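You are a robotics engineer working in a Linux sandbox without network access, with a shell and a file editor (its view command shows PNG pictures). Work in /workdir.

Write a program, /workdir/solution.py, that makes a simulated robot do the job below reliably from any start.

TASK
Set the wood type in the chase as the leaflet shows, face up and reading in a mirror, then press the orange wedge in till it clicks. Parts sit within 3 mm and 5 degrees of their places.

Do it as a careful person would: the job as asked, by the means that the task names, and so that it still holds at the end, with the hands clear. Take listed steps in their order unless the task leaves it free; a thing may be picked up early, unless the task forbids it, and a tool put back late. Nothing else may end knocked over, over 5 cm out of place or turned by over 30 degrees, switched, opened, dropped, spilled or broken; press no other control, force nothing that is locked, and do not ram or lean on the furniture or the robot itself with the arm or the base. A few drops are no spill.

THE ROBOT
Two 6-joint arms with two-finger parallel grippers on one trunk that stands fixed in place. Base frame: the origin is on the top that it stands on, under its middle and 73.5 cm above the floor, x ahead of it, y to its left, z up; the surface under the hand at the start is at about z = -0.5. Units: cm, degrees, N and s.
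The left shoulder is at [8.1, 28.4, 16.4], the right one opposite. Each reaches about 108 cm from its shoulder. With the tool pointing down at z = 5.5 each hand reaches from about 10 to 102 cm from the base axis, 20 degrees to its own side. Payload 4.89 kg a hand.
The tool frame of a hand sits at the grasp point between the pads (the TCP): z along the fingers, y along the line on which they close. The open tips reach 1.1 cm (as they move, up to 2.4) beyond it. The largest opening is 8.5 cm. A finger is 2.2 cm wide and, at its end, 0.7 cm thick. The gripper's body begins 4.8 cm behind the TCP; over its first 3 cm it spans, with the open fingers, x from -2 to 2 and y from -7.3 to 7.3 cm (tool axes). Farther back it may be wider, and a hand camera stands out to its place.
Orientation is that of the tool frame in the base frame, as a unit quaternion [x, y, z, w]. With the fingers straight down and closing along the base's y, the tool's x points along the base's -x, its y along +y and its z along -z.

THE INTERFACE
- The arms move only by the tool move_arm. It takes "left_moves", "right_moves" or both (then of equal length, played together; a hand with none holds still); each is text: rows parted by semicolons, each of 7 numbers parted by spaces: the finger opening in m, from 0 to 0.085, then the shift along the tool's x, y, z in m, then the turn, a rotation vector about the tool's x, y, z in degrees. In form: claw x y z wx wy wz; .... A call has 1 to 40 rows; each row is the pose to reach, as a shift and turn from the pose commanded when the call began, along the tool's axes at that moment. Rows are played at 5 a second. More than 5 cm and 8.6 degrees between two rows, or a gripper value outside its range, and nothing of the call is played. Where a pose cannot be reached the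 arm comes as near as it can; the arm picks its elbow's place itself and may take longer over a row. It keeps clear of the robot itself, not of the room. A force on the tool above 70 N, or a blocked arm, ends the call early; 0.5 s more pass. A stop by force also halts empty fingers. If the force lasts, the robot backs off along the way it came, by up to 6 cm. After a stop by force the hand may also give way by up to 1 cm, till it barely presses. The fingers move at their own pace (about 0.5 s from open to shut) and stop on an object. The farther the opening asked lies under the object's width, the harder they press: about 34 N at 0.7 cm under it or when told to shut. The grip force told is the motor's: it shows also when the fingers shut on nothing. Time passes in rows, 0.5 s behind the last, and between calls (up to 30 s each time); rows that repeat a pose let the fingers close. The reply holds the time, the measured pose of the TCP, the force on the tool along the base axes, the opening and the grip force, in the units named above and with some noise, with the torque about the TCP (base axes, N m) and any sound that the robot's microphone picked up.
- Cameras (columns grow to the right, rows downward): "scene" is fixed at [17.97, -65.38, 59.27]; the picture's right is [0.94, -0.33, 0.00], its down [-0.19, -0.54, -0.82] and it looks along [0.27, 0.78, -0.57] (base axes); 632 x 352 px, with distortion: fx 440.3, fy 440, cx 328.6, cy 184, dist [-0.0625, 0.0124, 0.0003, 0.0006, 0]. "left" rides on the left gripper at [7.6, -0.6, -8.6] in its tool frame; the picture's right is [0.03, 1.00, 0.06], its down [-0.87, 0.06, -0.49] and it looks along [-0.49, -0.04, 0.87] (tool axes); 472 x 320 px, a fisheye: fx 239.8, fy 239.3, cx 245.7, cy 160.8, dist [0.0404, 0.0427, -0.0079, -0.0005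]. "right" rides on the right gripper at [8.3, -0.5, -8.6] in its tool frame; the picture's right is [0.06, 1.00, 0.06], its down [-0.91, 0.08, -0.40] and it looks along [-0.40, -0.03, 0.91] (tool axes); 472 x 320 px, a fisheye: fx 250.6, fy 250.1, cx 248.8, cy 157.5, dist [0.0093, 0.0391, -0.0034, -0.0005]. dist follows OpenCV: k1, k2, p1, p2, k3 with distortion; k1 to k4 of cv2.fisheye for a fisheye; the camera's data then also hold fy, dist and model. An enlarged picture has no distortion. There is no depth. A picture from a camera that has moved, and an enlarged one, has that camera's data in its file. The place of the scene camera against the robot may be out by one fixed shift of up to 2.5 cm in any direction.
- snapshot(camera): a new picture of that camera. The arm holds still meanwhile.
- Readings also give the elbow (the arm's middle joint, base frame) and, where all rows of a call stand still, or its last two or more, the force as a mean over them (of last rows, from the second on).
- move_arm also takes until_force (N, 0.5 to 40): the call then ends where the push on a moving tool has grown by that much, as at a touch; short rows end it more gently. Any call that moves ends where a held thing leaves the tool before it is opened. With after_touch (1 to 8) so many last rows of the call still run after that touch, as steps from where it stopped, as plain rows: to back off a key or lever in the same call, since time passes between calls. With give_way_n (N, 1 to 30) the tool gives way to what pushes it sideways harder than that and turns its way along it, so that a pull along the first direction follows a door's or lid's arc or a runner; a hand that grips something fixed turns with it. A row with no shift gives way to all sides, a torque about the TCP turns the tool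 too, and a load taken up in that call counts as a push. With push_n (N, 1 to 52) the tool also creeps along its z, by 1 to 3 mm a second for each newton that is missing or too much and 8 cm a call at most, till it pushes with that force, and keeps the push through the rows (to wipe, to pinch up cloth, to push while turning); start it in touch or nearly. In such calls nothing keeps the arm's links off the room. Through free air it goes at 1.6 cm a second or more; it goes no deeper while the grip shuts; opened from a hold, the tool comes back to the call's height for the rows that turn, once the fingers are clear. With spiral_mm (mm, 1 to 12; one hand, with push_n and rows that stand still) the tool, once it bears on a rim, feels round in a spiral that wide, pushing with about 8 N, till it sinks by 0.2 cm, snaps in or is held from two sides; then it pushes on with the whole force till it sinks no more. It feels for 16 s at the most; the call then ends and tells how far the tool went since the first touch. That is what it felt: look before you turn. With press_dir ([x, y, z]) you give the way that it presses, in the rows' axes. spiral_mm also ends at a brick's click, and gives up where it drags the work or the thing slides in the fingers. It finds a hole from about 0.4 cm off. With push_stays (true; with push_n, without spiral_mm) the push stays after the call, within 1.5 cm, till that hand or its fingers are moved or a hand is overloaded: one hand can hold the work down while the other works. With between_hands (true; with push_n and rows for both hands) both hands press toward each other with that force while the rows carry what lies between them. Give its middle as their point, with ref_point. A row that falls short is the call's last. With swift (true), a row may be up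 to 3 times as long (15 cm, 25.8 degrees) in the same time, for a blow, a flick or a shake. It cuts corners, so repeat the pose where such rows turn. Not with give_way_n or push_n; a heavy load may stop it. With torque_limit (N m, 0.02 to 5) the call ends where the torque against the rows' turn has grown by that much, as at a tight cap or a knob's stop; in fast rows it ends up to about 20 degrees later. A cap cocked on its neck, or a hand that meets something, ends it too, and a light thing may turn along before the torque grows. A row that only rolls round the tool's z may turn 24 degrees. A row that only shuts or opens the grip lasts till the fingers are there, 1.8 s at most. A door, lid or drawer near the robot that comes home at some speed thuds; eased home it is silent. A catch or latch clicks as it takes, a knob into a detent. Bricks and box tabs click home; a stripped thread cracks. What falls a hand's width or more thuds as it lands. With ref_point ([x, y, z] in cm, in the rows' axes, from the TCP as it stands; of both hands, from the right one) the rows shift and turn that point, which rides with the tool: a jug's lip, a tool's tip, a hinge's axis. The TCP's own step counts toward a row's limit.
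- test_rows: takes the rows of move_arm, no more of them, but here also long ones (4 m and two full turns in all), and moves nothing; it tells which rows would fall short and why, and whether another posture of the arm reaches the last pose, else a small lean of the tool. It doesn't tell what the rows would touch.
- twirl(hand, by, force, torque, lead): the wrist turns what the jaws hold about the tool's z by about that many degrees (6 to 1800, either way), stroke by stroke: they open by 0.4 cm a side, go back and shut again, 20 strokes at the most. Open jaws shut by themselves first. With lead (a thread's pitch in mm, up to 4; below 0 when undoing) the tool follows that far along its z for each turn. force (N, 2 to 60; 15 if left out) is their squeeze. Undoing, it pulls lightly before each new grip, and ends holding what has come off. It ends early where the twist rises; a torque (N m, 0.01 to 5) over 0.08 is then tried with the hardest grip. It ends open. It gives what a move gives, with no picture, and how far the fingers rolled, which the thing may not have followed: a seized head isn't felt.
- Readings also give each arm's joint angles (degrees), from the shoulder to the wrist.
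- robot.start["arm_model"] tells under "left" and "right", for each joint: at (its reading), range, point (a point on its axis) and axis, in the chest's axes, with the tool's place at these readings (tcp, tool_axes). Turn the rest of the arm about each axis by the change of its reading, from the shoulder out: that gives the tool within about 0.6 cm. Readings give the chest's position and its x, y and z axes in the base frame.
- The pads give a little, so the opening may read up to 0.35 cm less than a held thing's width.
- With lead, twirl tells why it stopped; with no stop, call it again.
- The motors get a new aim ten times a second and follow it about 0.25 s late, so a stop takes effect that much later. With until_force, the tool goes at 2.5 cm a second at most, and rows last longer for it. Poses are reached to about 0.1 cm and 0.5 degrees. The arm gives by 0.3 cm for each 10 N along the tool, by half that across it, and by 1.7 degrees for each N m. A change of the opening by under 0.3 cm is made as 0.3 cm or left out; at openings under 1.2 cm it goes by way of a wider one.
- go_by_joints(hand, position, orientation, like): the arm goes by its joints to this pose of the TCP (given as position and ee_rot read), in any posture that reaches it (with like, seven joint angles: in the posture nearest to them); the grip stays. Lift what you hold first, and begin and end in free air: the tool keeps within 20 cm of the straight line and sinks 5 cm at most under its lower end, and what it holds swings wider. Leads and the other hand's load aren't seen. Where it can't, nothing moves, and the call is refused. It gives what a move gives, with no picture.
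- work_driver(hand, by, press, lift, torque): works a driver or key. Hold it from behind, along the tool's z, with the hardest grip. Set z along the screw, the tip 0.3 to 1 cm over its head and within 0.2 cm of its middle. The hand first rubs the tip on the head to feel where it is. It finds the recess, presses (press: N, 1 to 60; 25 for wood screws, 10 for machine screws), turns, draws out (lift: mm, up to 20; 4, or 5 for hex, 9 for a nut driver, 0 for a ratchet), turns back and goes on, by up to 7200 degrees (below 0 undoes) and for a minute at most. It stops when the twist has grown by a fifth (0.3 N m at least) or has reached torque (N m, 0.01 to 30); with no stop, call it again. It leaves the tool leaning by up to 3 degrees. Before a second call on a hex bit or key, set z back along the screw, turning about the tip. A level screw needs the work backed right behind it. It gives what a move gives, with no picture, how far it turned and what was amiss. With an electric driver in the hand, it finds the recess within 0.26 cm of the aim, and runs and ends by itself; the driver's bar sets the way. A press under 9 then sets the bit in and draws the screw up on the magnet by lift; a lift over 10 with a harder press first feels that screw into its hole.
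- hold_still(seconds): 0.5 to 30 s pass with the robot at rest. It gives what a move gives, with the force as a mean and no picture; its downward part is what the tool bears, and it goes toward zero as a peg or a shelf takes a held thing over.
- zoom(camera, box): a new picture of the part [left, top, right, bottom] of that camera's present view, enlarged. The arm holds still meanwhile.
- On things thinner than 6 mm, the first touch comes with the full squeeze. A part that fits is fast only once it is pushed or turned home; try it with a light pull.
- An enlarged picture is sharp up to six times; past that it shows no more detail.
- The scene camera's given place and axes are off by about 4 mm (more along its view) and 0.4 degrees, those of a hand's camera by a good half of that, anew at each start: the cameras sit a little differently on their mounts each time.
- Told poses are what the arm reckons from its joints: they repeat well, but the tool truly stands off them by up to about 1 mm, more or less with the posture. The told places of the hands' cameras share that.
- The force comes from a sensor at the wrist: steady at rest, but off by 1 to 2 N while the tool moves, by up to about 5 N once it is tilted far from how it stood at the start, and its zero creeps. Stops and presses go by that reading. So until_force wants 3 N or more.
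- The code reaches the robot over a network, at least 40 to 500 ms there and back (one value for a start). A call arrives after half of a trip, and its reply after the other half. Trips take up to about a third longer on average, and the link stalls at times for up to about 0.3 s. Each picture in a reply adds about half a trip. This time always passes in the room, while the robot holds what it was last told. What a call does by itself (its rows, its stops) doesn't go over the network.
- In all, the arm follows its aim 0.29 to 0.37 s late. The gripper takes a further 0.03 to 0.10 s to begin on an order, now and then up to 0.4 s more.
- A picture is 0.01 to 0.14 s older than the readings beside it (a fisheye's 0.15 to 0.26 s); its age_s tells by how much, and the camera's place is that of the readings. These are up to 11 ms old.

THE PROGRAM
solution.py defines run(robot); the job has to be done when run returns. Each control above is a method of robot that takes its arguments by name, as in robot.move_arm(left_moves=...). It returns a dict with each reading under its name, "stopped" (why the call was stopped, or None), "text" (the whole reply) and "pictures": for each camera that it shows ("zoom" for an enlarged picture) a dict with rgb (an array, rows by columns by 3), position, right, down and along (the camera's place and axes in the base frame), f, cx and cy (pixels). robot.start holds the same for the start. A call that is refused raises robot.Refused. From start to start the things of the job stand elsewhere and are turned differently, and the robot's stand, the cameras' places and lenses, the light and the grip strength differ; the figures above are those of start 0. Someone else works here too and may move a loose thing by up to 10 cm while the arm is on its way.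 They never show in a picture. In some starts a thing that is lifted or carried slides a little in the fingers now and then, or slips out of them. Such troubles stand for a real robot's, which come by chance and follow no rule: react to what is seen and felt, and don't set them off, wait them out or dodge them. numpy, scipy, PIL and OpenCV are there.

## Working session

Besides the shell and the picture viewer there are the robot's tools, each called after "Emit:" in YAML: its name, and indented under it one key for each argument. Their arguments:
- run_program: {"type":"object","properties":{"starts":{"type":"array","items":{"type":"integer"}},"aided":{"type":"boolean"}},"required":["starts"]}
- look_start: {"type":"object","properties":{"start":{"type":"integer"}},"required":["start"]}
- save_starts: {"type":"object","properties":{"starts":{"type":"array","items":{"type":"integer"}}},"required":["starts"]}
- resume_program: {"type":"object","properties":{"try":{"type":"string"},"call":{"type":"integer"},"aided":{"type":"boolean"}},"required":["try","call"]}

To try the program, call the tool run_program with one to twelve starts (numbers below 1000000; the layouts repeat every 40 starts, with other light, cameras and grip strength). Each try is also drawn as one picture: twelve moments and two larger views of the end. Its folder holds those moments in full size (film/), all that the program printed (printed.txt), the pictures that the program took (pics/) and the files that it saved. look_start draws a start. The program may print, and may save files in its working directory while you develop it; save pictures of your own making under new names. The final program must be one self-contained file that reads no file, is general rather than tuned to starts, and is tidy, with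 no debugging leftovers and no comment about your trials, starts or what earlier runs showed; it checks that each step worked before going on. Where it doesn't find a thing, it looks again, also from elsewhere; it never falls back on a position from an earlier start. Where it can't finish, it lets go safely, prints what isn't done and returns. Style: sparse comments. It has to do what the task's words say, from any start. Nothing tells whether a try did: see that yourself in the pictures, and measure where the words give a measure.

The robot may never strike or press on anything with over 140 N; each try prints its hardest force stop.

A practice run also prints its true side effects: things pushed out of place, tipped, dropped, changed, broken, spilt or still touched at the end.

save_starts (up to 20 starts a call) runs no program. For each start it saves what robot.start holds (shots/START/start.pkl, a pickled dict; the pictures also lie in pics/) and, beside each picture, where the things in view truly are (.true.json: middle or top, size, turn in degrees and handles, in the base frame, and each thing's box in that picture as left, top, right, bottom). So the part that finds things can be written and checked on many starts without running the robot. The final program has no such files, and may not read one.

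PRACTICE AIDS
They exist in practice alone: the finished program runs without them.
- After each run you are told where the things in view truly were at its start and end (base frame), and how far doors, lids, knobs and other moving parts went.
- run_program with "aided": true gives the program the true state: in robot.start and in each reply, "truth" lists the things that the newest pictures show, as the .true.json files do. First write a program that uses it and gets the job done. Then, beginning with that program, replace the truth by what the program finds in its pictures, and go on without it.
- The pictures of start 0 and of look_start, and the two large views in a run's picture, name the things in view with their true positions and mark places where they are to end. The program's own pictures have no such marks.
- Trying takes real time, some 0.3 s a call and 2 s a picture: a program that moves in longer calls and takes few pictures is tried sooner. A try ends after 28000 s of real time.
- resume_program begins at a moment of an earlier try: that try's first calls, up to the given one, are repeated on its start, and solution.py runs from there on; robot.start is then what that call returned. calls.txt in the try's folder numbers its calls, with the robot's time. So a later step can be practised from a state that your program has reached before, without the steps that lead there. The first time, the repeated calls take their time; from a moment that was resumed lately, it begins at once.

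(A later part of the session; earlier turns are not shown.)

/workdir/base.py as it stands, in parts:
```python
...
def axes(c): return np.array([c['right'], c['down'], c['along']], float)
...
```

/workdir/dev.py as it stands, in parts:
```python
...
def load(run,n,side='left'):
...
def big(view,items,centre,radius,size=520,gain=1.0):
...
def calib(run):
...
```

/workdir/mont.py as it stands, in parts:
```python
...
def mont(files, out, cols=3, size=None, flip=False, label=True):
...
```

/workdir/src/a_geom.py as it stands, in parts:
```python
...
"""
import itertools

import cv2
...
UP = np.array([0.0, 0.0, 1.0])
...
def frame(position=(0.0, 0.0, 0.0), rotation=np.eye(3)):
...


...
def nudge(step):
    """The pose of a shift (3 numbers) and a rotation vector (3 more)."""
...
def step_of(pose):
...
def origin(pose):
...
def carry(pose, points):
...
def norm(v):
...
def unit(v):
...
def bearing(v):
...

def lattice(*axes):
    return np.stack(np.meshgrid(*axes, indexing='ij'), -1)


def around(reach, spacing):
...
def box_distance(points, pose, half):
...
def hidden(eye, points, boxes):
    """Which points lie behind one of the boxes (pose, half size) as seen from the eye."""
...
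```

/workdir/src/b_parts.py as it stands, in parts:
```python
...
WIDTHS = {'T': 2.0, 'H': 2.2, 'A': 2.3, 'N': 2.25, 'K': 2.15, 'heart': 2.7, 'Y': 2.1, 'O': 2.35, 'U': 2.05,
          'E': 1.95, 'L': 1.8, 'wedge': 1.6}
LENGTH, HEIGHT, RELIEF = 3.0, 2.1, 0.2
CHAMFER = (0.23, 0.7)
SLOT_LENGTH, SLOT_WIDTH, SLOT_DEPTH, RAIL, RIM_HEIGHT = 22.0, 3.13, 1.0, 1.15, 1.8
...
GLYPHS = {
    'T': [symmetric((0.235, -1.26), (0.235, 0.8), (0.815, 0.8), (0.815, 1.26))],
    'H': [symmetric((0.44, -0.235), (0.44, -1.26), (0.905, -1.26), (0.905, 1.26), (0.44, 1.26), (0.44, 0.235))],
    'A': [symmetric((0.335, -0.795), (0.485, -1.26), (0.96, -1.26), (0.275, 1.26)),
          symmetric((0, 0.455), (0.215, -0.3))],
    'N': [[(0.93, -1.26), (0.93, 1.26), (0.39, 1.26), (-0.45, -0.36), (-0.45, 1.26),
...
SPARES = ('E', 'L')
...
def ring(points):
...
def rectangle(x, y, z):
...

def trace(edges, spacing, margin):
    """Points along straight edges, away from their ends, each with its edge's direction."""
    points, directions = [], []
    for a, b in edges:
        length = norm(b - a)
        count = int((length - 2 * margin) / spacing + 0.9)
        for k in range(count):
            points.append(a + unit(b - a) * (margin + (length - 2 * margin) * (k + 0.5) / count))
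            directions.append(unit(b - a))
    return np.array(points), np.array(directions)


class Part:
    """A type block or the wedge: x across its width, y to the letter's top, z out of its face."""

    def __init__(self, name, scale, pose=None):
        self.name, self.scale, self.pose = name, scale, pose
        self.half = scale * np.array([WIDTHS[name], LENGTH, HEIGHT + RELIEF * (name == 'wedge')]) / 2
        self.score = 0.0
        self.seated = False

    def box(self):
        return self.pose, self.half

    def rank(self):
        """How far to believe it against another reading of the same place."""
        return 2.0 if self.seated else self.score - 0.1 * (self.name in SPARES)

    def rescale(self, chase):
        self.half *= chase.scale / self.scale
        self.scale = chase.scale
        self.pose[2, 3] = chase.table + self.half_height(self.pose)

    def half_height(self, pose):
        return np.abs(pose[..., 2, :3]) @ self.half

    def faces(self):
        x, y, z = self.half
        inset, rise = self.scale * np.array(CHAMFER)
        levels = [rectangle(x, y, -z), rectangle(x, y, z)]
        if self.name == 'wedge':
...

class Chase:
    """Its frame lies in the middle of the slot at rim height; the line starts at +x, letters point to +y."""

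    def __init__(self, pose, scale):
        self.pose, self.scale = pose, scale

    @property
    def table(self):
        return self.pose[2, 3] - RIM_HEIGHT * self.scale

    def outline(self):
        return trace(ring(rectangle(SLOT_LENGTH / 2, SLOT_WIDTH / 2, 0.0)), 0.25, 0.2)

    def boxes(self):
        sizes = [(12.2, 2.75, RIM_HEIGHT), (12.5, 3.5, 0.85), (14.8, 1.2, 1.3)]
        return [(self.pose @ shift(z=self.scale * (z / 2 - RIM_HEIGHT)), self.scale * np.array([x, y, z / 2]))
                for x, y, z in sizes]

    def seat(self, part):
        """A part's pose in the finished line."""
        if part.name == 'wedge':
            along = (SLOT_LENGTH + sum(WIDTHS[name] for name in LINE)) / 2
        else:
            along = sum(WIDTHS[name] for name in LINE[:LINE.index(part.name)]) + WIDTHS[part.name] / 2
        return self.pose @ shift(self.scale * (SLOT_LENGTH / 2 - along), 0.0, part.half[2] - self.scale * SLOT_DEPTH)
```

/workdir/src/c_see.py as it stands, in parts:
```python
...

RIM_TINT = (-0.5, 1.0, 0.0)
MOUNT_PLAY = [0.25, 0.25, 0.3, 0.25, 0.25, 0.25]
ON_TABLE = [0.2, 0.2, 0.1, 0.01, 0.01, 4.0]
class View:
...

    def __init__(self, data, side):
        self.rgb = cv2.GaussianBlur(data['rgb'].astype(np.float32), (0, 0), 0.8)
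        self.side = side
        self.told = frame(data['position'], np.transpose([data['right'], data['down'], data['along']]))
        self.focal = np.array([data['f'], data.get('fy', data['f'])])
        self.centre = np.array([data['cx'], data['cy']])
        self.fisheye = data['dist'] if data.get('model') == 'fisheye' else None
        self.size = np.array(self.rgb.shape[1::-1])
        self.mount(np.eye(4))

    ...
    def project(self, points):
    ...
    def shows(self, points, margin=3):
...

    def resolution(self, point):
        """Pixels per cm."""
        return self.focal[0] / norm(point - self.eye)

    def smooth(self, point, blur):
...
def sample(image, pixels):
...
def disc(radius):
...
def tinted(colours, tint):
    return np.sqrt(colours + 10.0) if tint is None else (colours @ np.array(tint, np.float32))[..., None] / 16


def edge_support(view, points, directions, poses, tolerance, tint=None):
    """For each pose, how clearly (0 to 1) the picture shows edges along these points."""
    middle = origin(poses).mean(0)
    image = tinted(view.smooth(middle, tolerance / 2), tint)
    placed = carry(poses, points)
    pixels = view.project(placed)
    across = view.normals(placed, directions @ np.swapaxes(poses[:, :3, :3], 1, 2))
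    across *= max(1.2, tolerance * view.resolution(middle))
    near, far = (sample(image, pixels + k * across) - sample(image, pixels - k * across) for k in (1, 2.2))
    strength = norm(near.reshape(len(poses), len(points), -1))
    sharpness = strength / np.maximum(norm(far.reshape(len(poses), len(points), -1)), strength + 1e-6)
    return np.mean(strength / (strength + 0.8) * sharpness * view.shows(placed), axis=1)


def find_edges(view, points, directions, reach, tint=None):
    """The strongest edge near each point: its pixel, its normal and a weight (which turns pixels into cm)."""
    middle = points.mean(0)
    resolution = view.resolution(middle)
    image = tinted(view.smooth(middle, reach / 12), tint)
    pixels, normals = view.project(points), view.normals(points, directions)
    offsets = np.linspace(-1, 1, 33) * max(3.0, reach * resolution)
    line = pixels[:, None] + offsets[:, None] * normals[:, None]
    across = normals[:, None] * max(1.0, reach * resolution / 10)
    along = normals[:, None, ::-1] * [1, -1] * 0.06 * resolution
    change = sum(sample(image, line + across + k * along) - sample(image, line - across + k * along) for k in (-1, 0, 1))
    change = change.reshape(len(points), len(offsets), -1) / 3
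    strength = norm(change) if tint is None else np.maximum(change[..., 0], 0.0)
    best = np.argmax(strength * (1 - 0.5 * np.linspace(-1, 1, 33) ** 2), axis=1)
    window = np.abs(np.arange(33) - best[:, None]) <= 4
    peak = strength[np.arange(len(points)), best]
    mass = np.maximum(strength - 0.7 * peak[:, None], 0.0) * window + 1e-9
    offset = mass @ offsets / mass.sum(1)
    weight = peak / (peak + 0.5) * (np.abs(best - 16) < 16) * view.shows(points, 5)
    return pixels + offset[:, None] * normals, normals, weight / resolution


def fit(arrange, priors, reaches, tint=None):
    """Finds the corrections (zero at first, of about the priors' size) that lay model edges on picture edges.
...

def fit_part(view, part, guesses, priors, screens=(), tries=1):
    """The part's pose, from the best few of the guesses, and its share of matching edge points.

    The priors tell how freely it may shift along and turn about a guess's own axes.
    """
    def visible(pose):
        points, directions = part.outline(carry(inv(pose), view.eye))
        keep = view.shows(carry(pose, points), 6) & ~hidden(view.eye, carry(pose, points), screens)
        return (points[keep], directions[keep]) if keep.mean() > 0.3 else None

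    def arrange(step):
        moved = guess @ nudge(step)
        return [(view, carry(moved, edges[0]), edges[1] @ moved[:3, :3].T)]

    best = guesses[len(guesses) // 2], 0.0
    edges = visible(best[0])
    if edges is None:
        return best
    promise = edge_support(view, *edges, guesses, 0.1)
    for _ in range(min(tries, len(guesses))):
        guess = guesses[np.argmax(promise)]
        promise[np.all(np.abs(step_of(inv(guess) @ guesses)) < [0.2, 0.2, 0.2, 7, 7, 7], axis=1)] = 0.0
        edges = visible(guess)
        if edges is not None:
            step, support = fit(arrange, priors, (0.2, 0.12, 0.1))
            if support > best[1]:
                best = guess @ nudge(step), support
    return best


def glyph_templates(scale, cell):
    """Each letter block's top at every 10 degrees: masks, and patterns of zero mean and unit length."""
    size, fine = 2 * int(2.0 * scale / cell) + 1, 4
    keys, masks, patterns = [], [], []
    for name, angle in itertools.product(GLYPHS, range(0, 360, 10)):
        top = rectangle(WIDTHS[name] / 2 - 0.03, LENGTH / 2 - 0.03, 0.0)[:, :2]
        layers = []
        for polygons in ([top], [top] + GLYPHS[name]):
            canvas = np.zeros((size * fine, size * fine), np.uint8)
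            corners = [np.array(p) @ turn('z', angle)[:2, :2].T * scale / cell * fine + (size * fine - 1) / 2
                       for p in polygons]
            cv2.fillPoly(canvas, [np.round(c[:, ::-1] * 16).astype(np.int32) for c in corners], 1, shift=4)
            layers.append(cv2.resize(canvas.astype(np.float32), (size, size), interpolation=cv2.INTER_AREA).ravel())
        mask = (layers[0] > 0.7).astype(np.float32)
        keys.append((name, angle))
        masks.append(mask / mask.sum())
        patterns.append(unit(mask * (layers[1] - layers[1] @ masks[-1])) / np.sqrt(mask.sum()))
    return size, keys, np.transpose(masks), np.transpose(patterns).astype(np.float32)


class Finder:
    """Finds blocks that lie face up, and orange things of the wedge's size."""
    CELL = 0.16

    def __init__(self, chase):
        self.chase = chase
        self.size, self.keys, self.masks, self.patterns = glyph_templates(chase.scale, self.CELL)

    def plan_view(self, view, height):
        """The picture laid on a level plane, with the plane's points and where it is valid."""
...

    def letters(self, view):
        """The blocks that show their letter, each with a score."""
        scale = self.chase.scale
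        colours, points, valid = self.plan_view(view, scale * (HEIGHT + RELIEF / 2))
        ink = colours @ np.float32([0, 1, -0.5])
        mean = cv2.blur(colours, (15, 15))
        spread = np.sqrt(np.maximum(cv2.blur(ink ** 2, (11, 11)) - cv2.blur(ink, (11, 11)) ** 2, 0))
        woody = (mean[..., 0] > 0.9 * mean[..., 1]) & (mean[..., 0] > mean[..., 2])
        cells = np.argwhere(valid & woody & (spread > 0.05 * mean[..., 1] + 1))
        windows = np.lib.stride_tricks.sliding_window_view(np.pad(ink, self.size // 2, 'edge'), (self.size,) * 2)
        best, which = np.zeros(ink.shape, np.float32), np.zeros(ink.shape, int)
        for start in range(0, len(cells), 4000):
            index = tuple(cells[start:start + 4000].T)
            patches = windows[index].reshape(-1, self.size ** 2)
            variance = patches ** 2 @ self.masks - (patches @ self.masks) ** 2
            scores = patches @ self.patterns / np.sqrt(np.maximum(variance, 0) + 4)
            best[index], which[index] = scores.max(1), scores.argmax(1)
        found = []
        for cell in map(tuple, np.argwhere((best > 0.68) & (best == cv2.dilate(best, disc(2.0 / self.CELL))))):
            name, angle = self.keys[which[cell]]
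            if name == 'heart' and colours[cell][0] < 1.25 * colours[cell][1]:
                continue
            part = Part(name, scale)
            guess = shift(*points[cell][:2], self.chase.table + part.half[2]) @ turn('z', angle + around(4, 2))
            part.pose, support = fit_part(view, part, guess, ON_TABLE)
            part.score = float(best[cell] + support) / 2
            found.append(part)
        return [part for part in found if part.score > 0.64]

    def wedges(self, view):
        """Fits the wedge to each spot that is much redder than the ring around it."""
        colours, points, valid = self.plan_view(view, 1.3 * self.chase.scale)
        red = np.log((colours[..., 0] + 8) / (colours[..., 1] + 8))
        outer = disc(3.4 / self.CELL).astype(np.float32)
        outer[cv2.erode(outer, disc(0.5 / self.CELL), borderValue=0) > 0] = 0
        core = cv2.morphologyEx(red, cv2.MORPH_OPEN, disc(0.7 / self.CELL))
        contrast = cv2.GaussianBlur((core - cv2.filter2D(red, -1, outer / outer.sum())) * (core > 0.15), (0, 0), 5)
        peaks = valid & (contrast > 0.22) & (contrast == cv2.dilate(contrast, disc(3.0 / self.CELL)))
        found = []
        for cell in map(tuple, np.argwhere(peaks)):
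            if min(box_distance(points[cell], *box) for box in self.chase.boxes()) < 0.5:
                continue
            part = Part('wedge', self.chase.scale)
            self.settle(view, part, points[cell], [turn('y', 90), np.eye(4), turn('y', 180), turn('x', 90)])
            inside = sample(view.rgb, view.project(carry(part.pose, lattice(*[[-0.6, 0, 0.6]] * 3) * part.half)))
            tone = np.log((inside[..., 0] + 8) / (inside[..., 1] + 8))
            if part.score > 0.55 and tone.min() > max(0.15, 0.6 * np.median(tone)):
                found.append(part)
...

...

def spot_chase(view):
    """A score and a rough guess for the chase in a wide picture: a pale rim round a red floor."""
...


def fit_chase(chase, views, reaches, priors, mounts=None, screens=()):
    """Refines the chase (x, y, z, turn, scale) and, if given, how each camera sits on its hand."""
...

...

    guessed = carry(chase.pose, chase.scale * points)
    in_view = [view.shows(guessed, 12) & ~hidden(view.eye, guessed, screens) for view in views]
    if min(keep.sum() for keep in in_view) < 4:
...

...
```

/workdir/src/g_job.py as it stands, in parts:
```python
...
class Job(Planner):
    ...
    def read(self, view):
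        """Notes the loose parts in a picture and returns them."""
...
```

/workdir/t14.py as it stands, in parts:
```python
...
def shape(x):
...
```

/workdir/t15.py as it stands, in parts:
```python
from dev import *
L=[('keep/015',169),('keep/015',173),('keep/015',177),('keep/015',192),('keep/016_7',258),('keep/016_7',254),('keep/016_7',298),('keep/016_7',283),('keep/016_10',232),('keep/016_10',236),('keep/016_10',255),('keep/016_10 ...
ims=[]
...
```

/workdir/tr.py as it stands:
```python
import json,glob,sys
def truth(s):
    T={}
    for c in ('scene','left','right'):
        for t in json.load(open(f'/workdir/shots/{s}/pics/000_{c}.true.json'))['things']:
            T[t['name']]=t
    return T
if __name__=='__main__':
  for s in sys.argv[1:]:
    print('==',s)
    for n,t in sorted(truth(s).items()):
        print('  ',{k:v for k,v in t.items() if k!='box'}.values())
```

View /workdir/v/m.png

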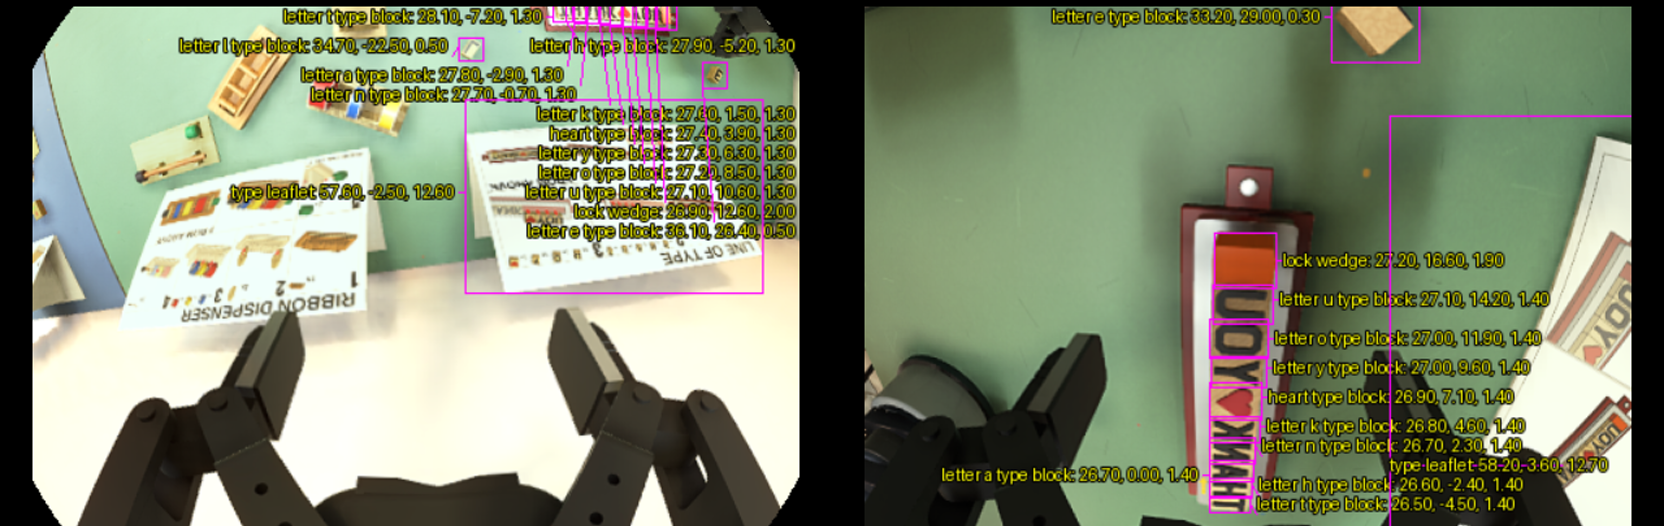

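```bash
cd /workdir && cp -r src src_v1 && python3 - <<'E'
p='src/a_geom.py'; s=open(p).read()
s=s.replace("import itertools\n","import functools\nimport itertools\n")
s=s.replace('''def lattice(''','''def alike(pose, poses, distance, angle):
    step = step_of(inv(pose) @ poses)
    return (norm(step[..., :3]) < distance) & (norm(step[..., 3:]) < angle)


def levelled(pose):
    """The nearest pose that has one axis upright."""
    axis = pose[:3, np.argmax(np.abs(pose[2, :3]))]
    lean = np.cross(axis * np.sign(axis[2]), UP)
    return frame(origin(pose), Rotation.from_rotvec(unit(lean) * np.arcsin(norm(lean))).as_matrix() @ pose[:3, :3])


def lattice(''')
open(p,'w').write(s)

p='src/b_parts.py'; s=open(p).read()
a=s.index("def trace("); b=s.index("class Chase:")
s=s[:a]+'''def trace(edges, spacing, margin):
    """Points along edges (start, end, ...), away from their ends, each with its edge's direction and further data."""
    rows = []
    for a, b, *data in edges:
        length = norm(b - a) - 2 * margin
        count = int(length / spacing + 0.9)
        rows += [(a + unit(b - a) * (margin + length * (k + 0.5) / count), unit(b - a), *data) for k in range(count)]
    return [np.array(column) for column in zip(*rows)]


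def half_size(name):
    return np.array([WIDTHS[name], LENGTH, HEIGHT + RELIEF * (name == 'wedge')]) / 2


@functools.lru_cache(maxsize=None)
def edge_model(name):
    """Edge points and directions, the normals of the two faces there, and how many of these must be seen (least, most).

    The shorter a normal, the more squarely its face must be seen to count.
    """
    (x, y, z), (inset, rise) = half_size(name), CHAMFER
    levels = [rectangle(x, y, -z), rectangle(x, y, z)]
    if name == 'wedge':
        levels[:1] = [rectangle(x - inset, y - inset, -z), rectangle(x, y, rise - z)]
    sides = [np.array([low[k - 1], low[k], high[k], high[k - 1]]) for low, high in zip(levels, levels[1:]) for k in range(4)]
    creases = {}
    for face in sides + [levels[0][::-1], levels[-1]]:
        normal = unit(np.cross(face[1] - face[0], face[2] - face[1]))
        for a, b in ring(face):
            creases.setdefault(tuple(np.round(a + b, 3)), [a, b]).append(normal)
    edges = [(a, b, (m, n), (1, 2 if m @ n < 0.8 else 1)) for a, b, m, n in creases.values()]
    for polygon in GLYPHS.get(name, []):
        for a, b in ring(np.array([(*corner, z) for corner in polygon])):
            wall = 99 * unit(np.cross(b - a, UP))
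            edges += [(a, b, (UP / 6, wall), (2, 2)), (a + RELIEF * UP, b + RELIEF * UP, (UP / 6, -wall), (2, 2))]
    return trace(edges, 0.22, 0.08)


class Part:
    """A type block or the wedge: x across its width, y to the letter's top, z out of its face."""

    def __init__(self, name, scale, pose=None):
        self.name, self.scale, self.pose = name, scale, pose
        self.score = 0.0
        self.seated = False

    @property
    def half(self):
        return self.scale * half_size(self.name)

    def box(self):
        return self.pose, self.half

    def rank(self):
        """How far to believe it against another reading of the same place."""
        return 2.0 if self.seated else self.score - 0.1 * (self.name in SPARES)

    def half_height(self, pose):
        return np.abs(pose[..., 2, :3]) @ self.half

    def edges(self, poses, chosen):
        """The chosen edge points and their directions, at these poses."""
        points, directions = edge_model(self.name)[:2]
        return carry(poses, self.scale * points[chosen]), directions[chosen] @ np.swapaxes(poses[..., :3, :3], -1, -2)

    def facing(self, poses, eye):
        """Which edge points show toward an eye, at each of these poses."""
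        points, _, normals, counts = edge_model(self.name)
        eyes = np.einsum('...ij,...i', poses[..., :3, :3], eye - origin(poses)) / self.scale
        count = sum(eyes @ normals[:, k].T - np.sum(points * normals[:, k], 1) > 0.06 * norm(eyes)[..., None] for k in (0, 1))
        return (counts[:, 0] <= count) & (count <= counts[:, 1])


'''+s[b:]
s=s.replace("CHAMFER = (0.23, 0.7)","CHAMFER = (0.2, 0.7)")
open(p,'w').write(s)

p='src/c_see.py'; s=open(p).read()
s=s.replace('''    def __init__(self, data, side):
''','''    def __init__(self, data, side, screens=()):
''').replace("        self.side = side\n","        self.side, self.screens = side, list(screens)\n")
s=s.replace('''    def resolution(self, point):''','''    def sees(self, points, screens=()):
        """Which points are in the picture and behind neither the fingers nor these boxes."""
        return self.shows(points, 6) & ~hidden(self.eye, points, self.screens + list(screens))

    def resolution(self, point):''')
a=s.index("def edge_support("); b=s.index("def find_edges(")
s=s[:a]+'''def edge_support(view, part, poses, chosen, tolerance):
    """For each pose, how clearly (0 to 1) the picture shows the chosen edge points of a part."""
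    middle = origin(poses).mean(0)
    image = tinted(view.smooth(middle, tolerance / 2), None)
    facing = part.facing(poses, view.eye)
    chosen = chosen & facing.any(0)
    points, directions = part.edges(poses, chosen)
    pixels = view.project(points)
    across = view.normals(points, directions) * max(1.2, tolerance * view.resolution(middle))
    near, far = (norm(sample(image, pixels + k * across) - sample(image, pixels - k * across)) for k in (1, 2.2))
    clarity = near / (near + 0.8) * near / np.maximum(far, near + 1e-6) * view.shows(points)
    return np.sum(clarity * facing[:, chosen], 1) / (facing[:, chosen].sum(1) + 1)


'''+s[b:]
a=s.index("def fit_part("); b=s.index("def glyph_templates(")
s=s[:a]+'''def fit_part(views, part, guesses, priors, screens=(), tries=1):
    """The part's pose, from the best few of the guesses, and its share of matching edge points.

    The priors tell how freely it may shift along and turn about a guess's own axes.
    """
    def visible(view, pose):
        return view.sees(part.edges(pose, slice(None))[0], screens)

    def arrange(step):
        return [(view, *part.edges(guess @ nudge(step), chosen)) for view, chosen in sights]

    best = guesses[len(guesses) // 2], 0.0
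    promise = sum(edge_support(view, part, guesses, visible(view, best[0]), 0.1) for view in views)
    for _ in range(min(tries, len(guesses))):
        guess = guesses[np.argmax(promise)]
        promise[alike(guess, guesses, 0.2, 7)] = -1.0
        sights = [(view, visible(view, guess) & part.facing(guess, view.eye)) for view in views]
        sights = [(view, chosen) for view, chosen in sights if chosen.sum() > 20]
        if sights:
            step, support = fit(arrange, priors, (0.2, 0.12, 0.1))
            if support > best[1]:
                best = guess @ nudge(step), support
    return best


'''+s[b:]
s=s.replace("fit_part(view, part, guess, ON_TABLE)","fit_part([view], part, guess, ON_TABLE)")
s=s.replace('''    """Finds blocks that lie face up, and orange things of the wedge's size."""''','''    """Reads the letters."""''').replace("class Finder:","class Reader:")
s=s.replace('''            patches = windows[index].reshape(-1, self.size ** 2)
            variance = patches ** 2 @ self.masks - (patches @ self.masks) ** 2
            scores = patches @ self.patterns / np.sqrt(np.maximum(variance, 0) + 4)
''','''            scores = self.correlate(windows[index])
''').replace("ink = colours @ np.float32([0, 1, -0.5])","ink = colours @ INK_TINT")
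s=s.replace("RIM_TINT = (-0.5, 1.0, 0.0)\n","RIM_TINT = np.float32([-0.5, 1.0, 0.0])\nINK_TINT = np.float32([0.0, 1.0, -0.5])\n").replace("(colours @ np.array(tint, np.float32))","(colours @ tint)")
s=s.replace('''    def letters(self, view):''','''    def correlate(self, patches):
        patches = patches.reshape(-1, self.size ** 2)
        variance = patches ** 2 @ self.masks - (patches @ self.masks) ** 2
        return patches @ self.patterns / np.sqrt(np.maximum(variance, 0) + 4)

    def match(self, view, part, pose):
        """How well the picture shows the block's letter if it has this pose; None where its face is turned away."""
        span = around(self.CELL * (self.size // 2), self.CELL)
        face = carry(pose, lattice(span, span, [part.half[2] + RELIEF / 2]))
        if unit(view.eye - origin(pose)) @ pose[:3, 2] < 0.25:
            return None
        ink = sample(view.smooth(origin(pose), self.CELL / 4), view.project(face)) @ INK_TINT
        return float(self.correlate(ink)[0, self.keys.index((part.name, 0))])

    def letters(self, view):''')
a=s.index("    def wedges(self, view):"); b=s.index("def spot_chase(")
s=s[:a].rstrip()+'''


def likeness(view, name, point):
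    """How much (0 to 1) each pixel has the part's colour, judged against the table's green."""
    logs = view.logs()
    red, yellow = logs[..., 0] - logs[..., 1], logs[..., 1] - logs[..., 2]
    green = yellow - 3 * red
    table = green > np.percentile(green, 75)
    red, yellow = red - np.median(red[table]), yellow - np.median(yellow[table])
    warm = (red - 0.3) / 0.4 if name == 'wedge' else (red - 0.1) / 0.1
    alike_pixels = np.clip(warm, 0, 1) * np.clip((yellow + 0.3 - 0.3 * red) / 0.15, 0, 1)
    alike_pixels = cv2.morphologyEx(alike_pixels, cv2.MORPH_OPEN, disc(2))
    return cv2.morphologyEx(alike_pixels, cv2.MORPH_CLOSE, disc(0.45 * view.resolution(point)))


class Hull:
    """The space between two corners where all pictures show a part's colour and nothing known stands."""

    def __init__(self, views, name, low, high, cell, boxes):
        self.low, self.cell = np.array(low), cell
        self.points = lattice(*(np.arange(a, b, cell) for a, b in zip(low, high)))
        points = self.points.reshape(-1, 3)
        total, count = np.zeros(len(points)), np.zeros(len(points))
        for view in views:
            seen = np.flatnonzero(view.shows(points))
            seen = seen[view.sees(points[seen])]
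            if len(seen):
                total[seen] += sample(likeness(view, name, points[seen].mean(0)), view.project(points[seen]))
                count[seen] += 1
        values = (total / (count + 0.1)) ** 2
        filled = np.flatnonzero(values > 0.01)
        for box in boxes:
            values[filled[box_distance(points[filled], *box) < 0.0]] = 0.0
        self.values = values.reshape(self.points.shape[:3])

    def lumps(self):
        """The middles of lumps of a part's size, the most distinct first."""
        def blurred(size):
            return ndimage.uniform_filter(self.values, 2 * int(size / self.cell / 2) + 1, mode='constant')

        core = blurred(1.9)
        merit = core - 1.5 * blurred(5.5)
        peaks = (core > 0.15) & (merit > 0.1) & (merit == ndimage.maximum_filter(merit, int(4.0 / self.cell)))
        return self.points[peaks][np.argsort(-merit[peaks])]

    def holds(self, part, poses):
        """How much of the part lies inside, at each of these poses."""
        points = carry(poses, lattice(*[[-1, 0, 1]] * 3).reshape(-1, 3) * (part.half - 0.15))
        return ndimage.map_coordinates(self.values, np.moveaxis(points - self.low, -1, 0) / self.cell, order=1).mean(-1)


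def find_pose(views, part, hull, reader, screens):
    """Fits a part that may lie any way round in the hull. Returns its pose and a score."""
    def merit(poses, tolerance):
        edges = np.mean([edge_support(view, part, poses, frame_edges, tolerance) for view in views], axis=0)
        return edges + hull.holds(part, poses)

    def letter_score(pose):
        matches = [reader.match(view, part, pose) for view in views] if part.name in GLYPHS else []
        return max([match for match in matches if match is not None], default=0.4)

    lumps = hull.lumps()
    if not len(lumps):
        return None, 0.0
    random = np.random.default_rng(0)
    frame_edges = (edge_model(part.name)[3][:, 0] == 1) & (np.arange(len(edge_model(part.name)[0])) % 3 == 1)
    poses = frame(lumps[0] + random.normal(0, 0.3, (60000, 3)), Rotation.random(60000, random).as_matrix())
    poses = poses[np.argsort(-hull.holds(part, poses))[:4000]]
    for tolerance, kept in ((0.25, 300), (0.18, 100), (0.12, 40)):
        poses = np.repeat(poses[np.argsort(-merit(poses, tolerance))[:kept]], 12, axis=0)
        poses = poses @ nudge(tolerance * random.normal(0, [0.4, 0.4, 0.4, 18, 18, 18], (len(poses), 6)))
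    poses = poses[np.argsort(-merit(poses, 0.1))]
    fits = []
    for _ in range(3):
        for quarter_turns in Rotation.create_group('O').as_matrix() if len(poses) else []:
            if np.abs(np.abs(quarter_turns) @ part.half - part.half).max() < 0.2:
                pose, support = fit_part(views, part, poses[:1] @ frame(rotation=quarter_turns), [0.2] * 3 + [5] * 3, screens)
                fits.append((support + letter_score(pose), pose, support * min(1.0, 0.4 + hull.holds(part, pose))))
        poses = poses[np.abs(np.abs(poses[:, :3, :3].swapaxes(1, 2) @ poses[:1, :3, :3]).max(1) - 1).max(1) > 0.02]
    return max(fits, key=lambda entry: entry[0])[1:]


'''+s[b:]
s=s.replace("    in_view = [view.shows(guessed, 12) & ~hidden(view.eye, guessed, screens) for view in views]","    in_view = [view.shows(guessed, 12) & view.sees(guessed) for view in views]").replace("mounts=None, screens=()):","mounts=None):")
open(p,'w').write(s)
E
cat > t16.py <<'E'
from dev import *
ims=[]
for run,ns,name,pt in (('keep/016_7',(250,283),'wedge',(23.4,-13.2)),('keep/015',(169,173,177),'heart',(24.6,-11.6)),('keep/016_7',(258,283,248),'wedge',(23.4,-13.2))):
    side,ch,mount=calib(run) if run!='keep/015' else calib('runs/015_start0')
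    V=[load(run,n).mount(mount) for n in ns]
    P=Part(name,ch.scale); t=time.time()
    c=np.array([*pt,ch.table])
    H=Hull(V,name,c-[4,4,0],c+[4,4,6],0.2,ch.boxes())
    print(H.lumps(),time.time()-t)
    pose,sc=find_pose(V,P,H,Reader(ch),ch.boxes())
    print(name,sc,H.holds(P,pose),origin(pose),pose[2,:3],bearing(pose[:3,2]),time.time()-t)
    ims+=[big(v,[P.edges(pose,P.facing(pose,v.eye))[0]],origin(pose),2.8,380) for v in V]
mont(ims,'v/m.png',4,None)
E
python3 t16.py
```

```text
[[ 24.    -13.      0.196]
 [ 23.    -15.6     4.396]] 0.08770108222961426
wedge 0.594929125577804 0.3299130448265493 [ 23.457 -13.246   0.196] [1.    0.001 0.004] 82.53113289832424 1.0213096141815186
[[ 25.2  -10.8    0.29]] 0.04287219047546387
heart 0.49930192493354214 0.22966154080289056 [ 24.753 -11.386   0.366] [-0.111 -0.994 -0.022] -35.301241612332966 1.7427701950073242
[[ 23.8   -13.4     0.196]] 0.07063412666320801
wedge 0.6446428047649588 0.3515433703792485 [ 23.514 -13.232   0.2  ] [1.    0.02  0.018] 82.96584941429597 1.2662875652313232
```

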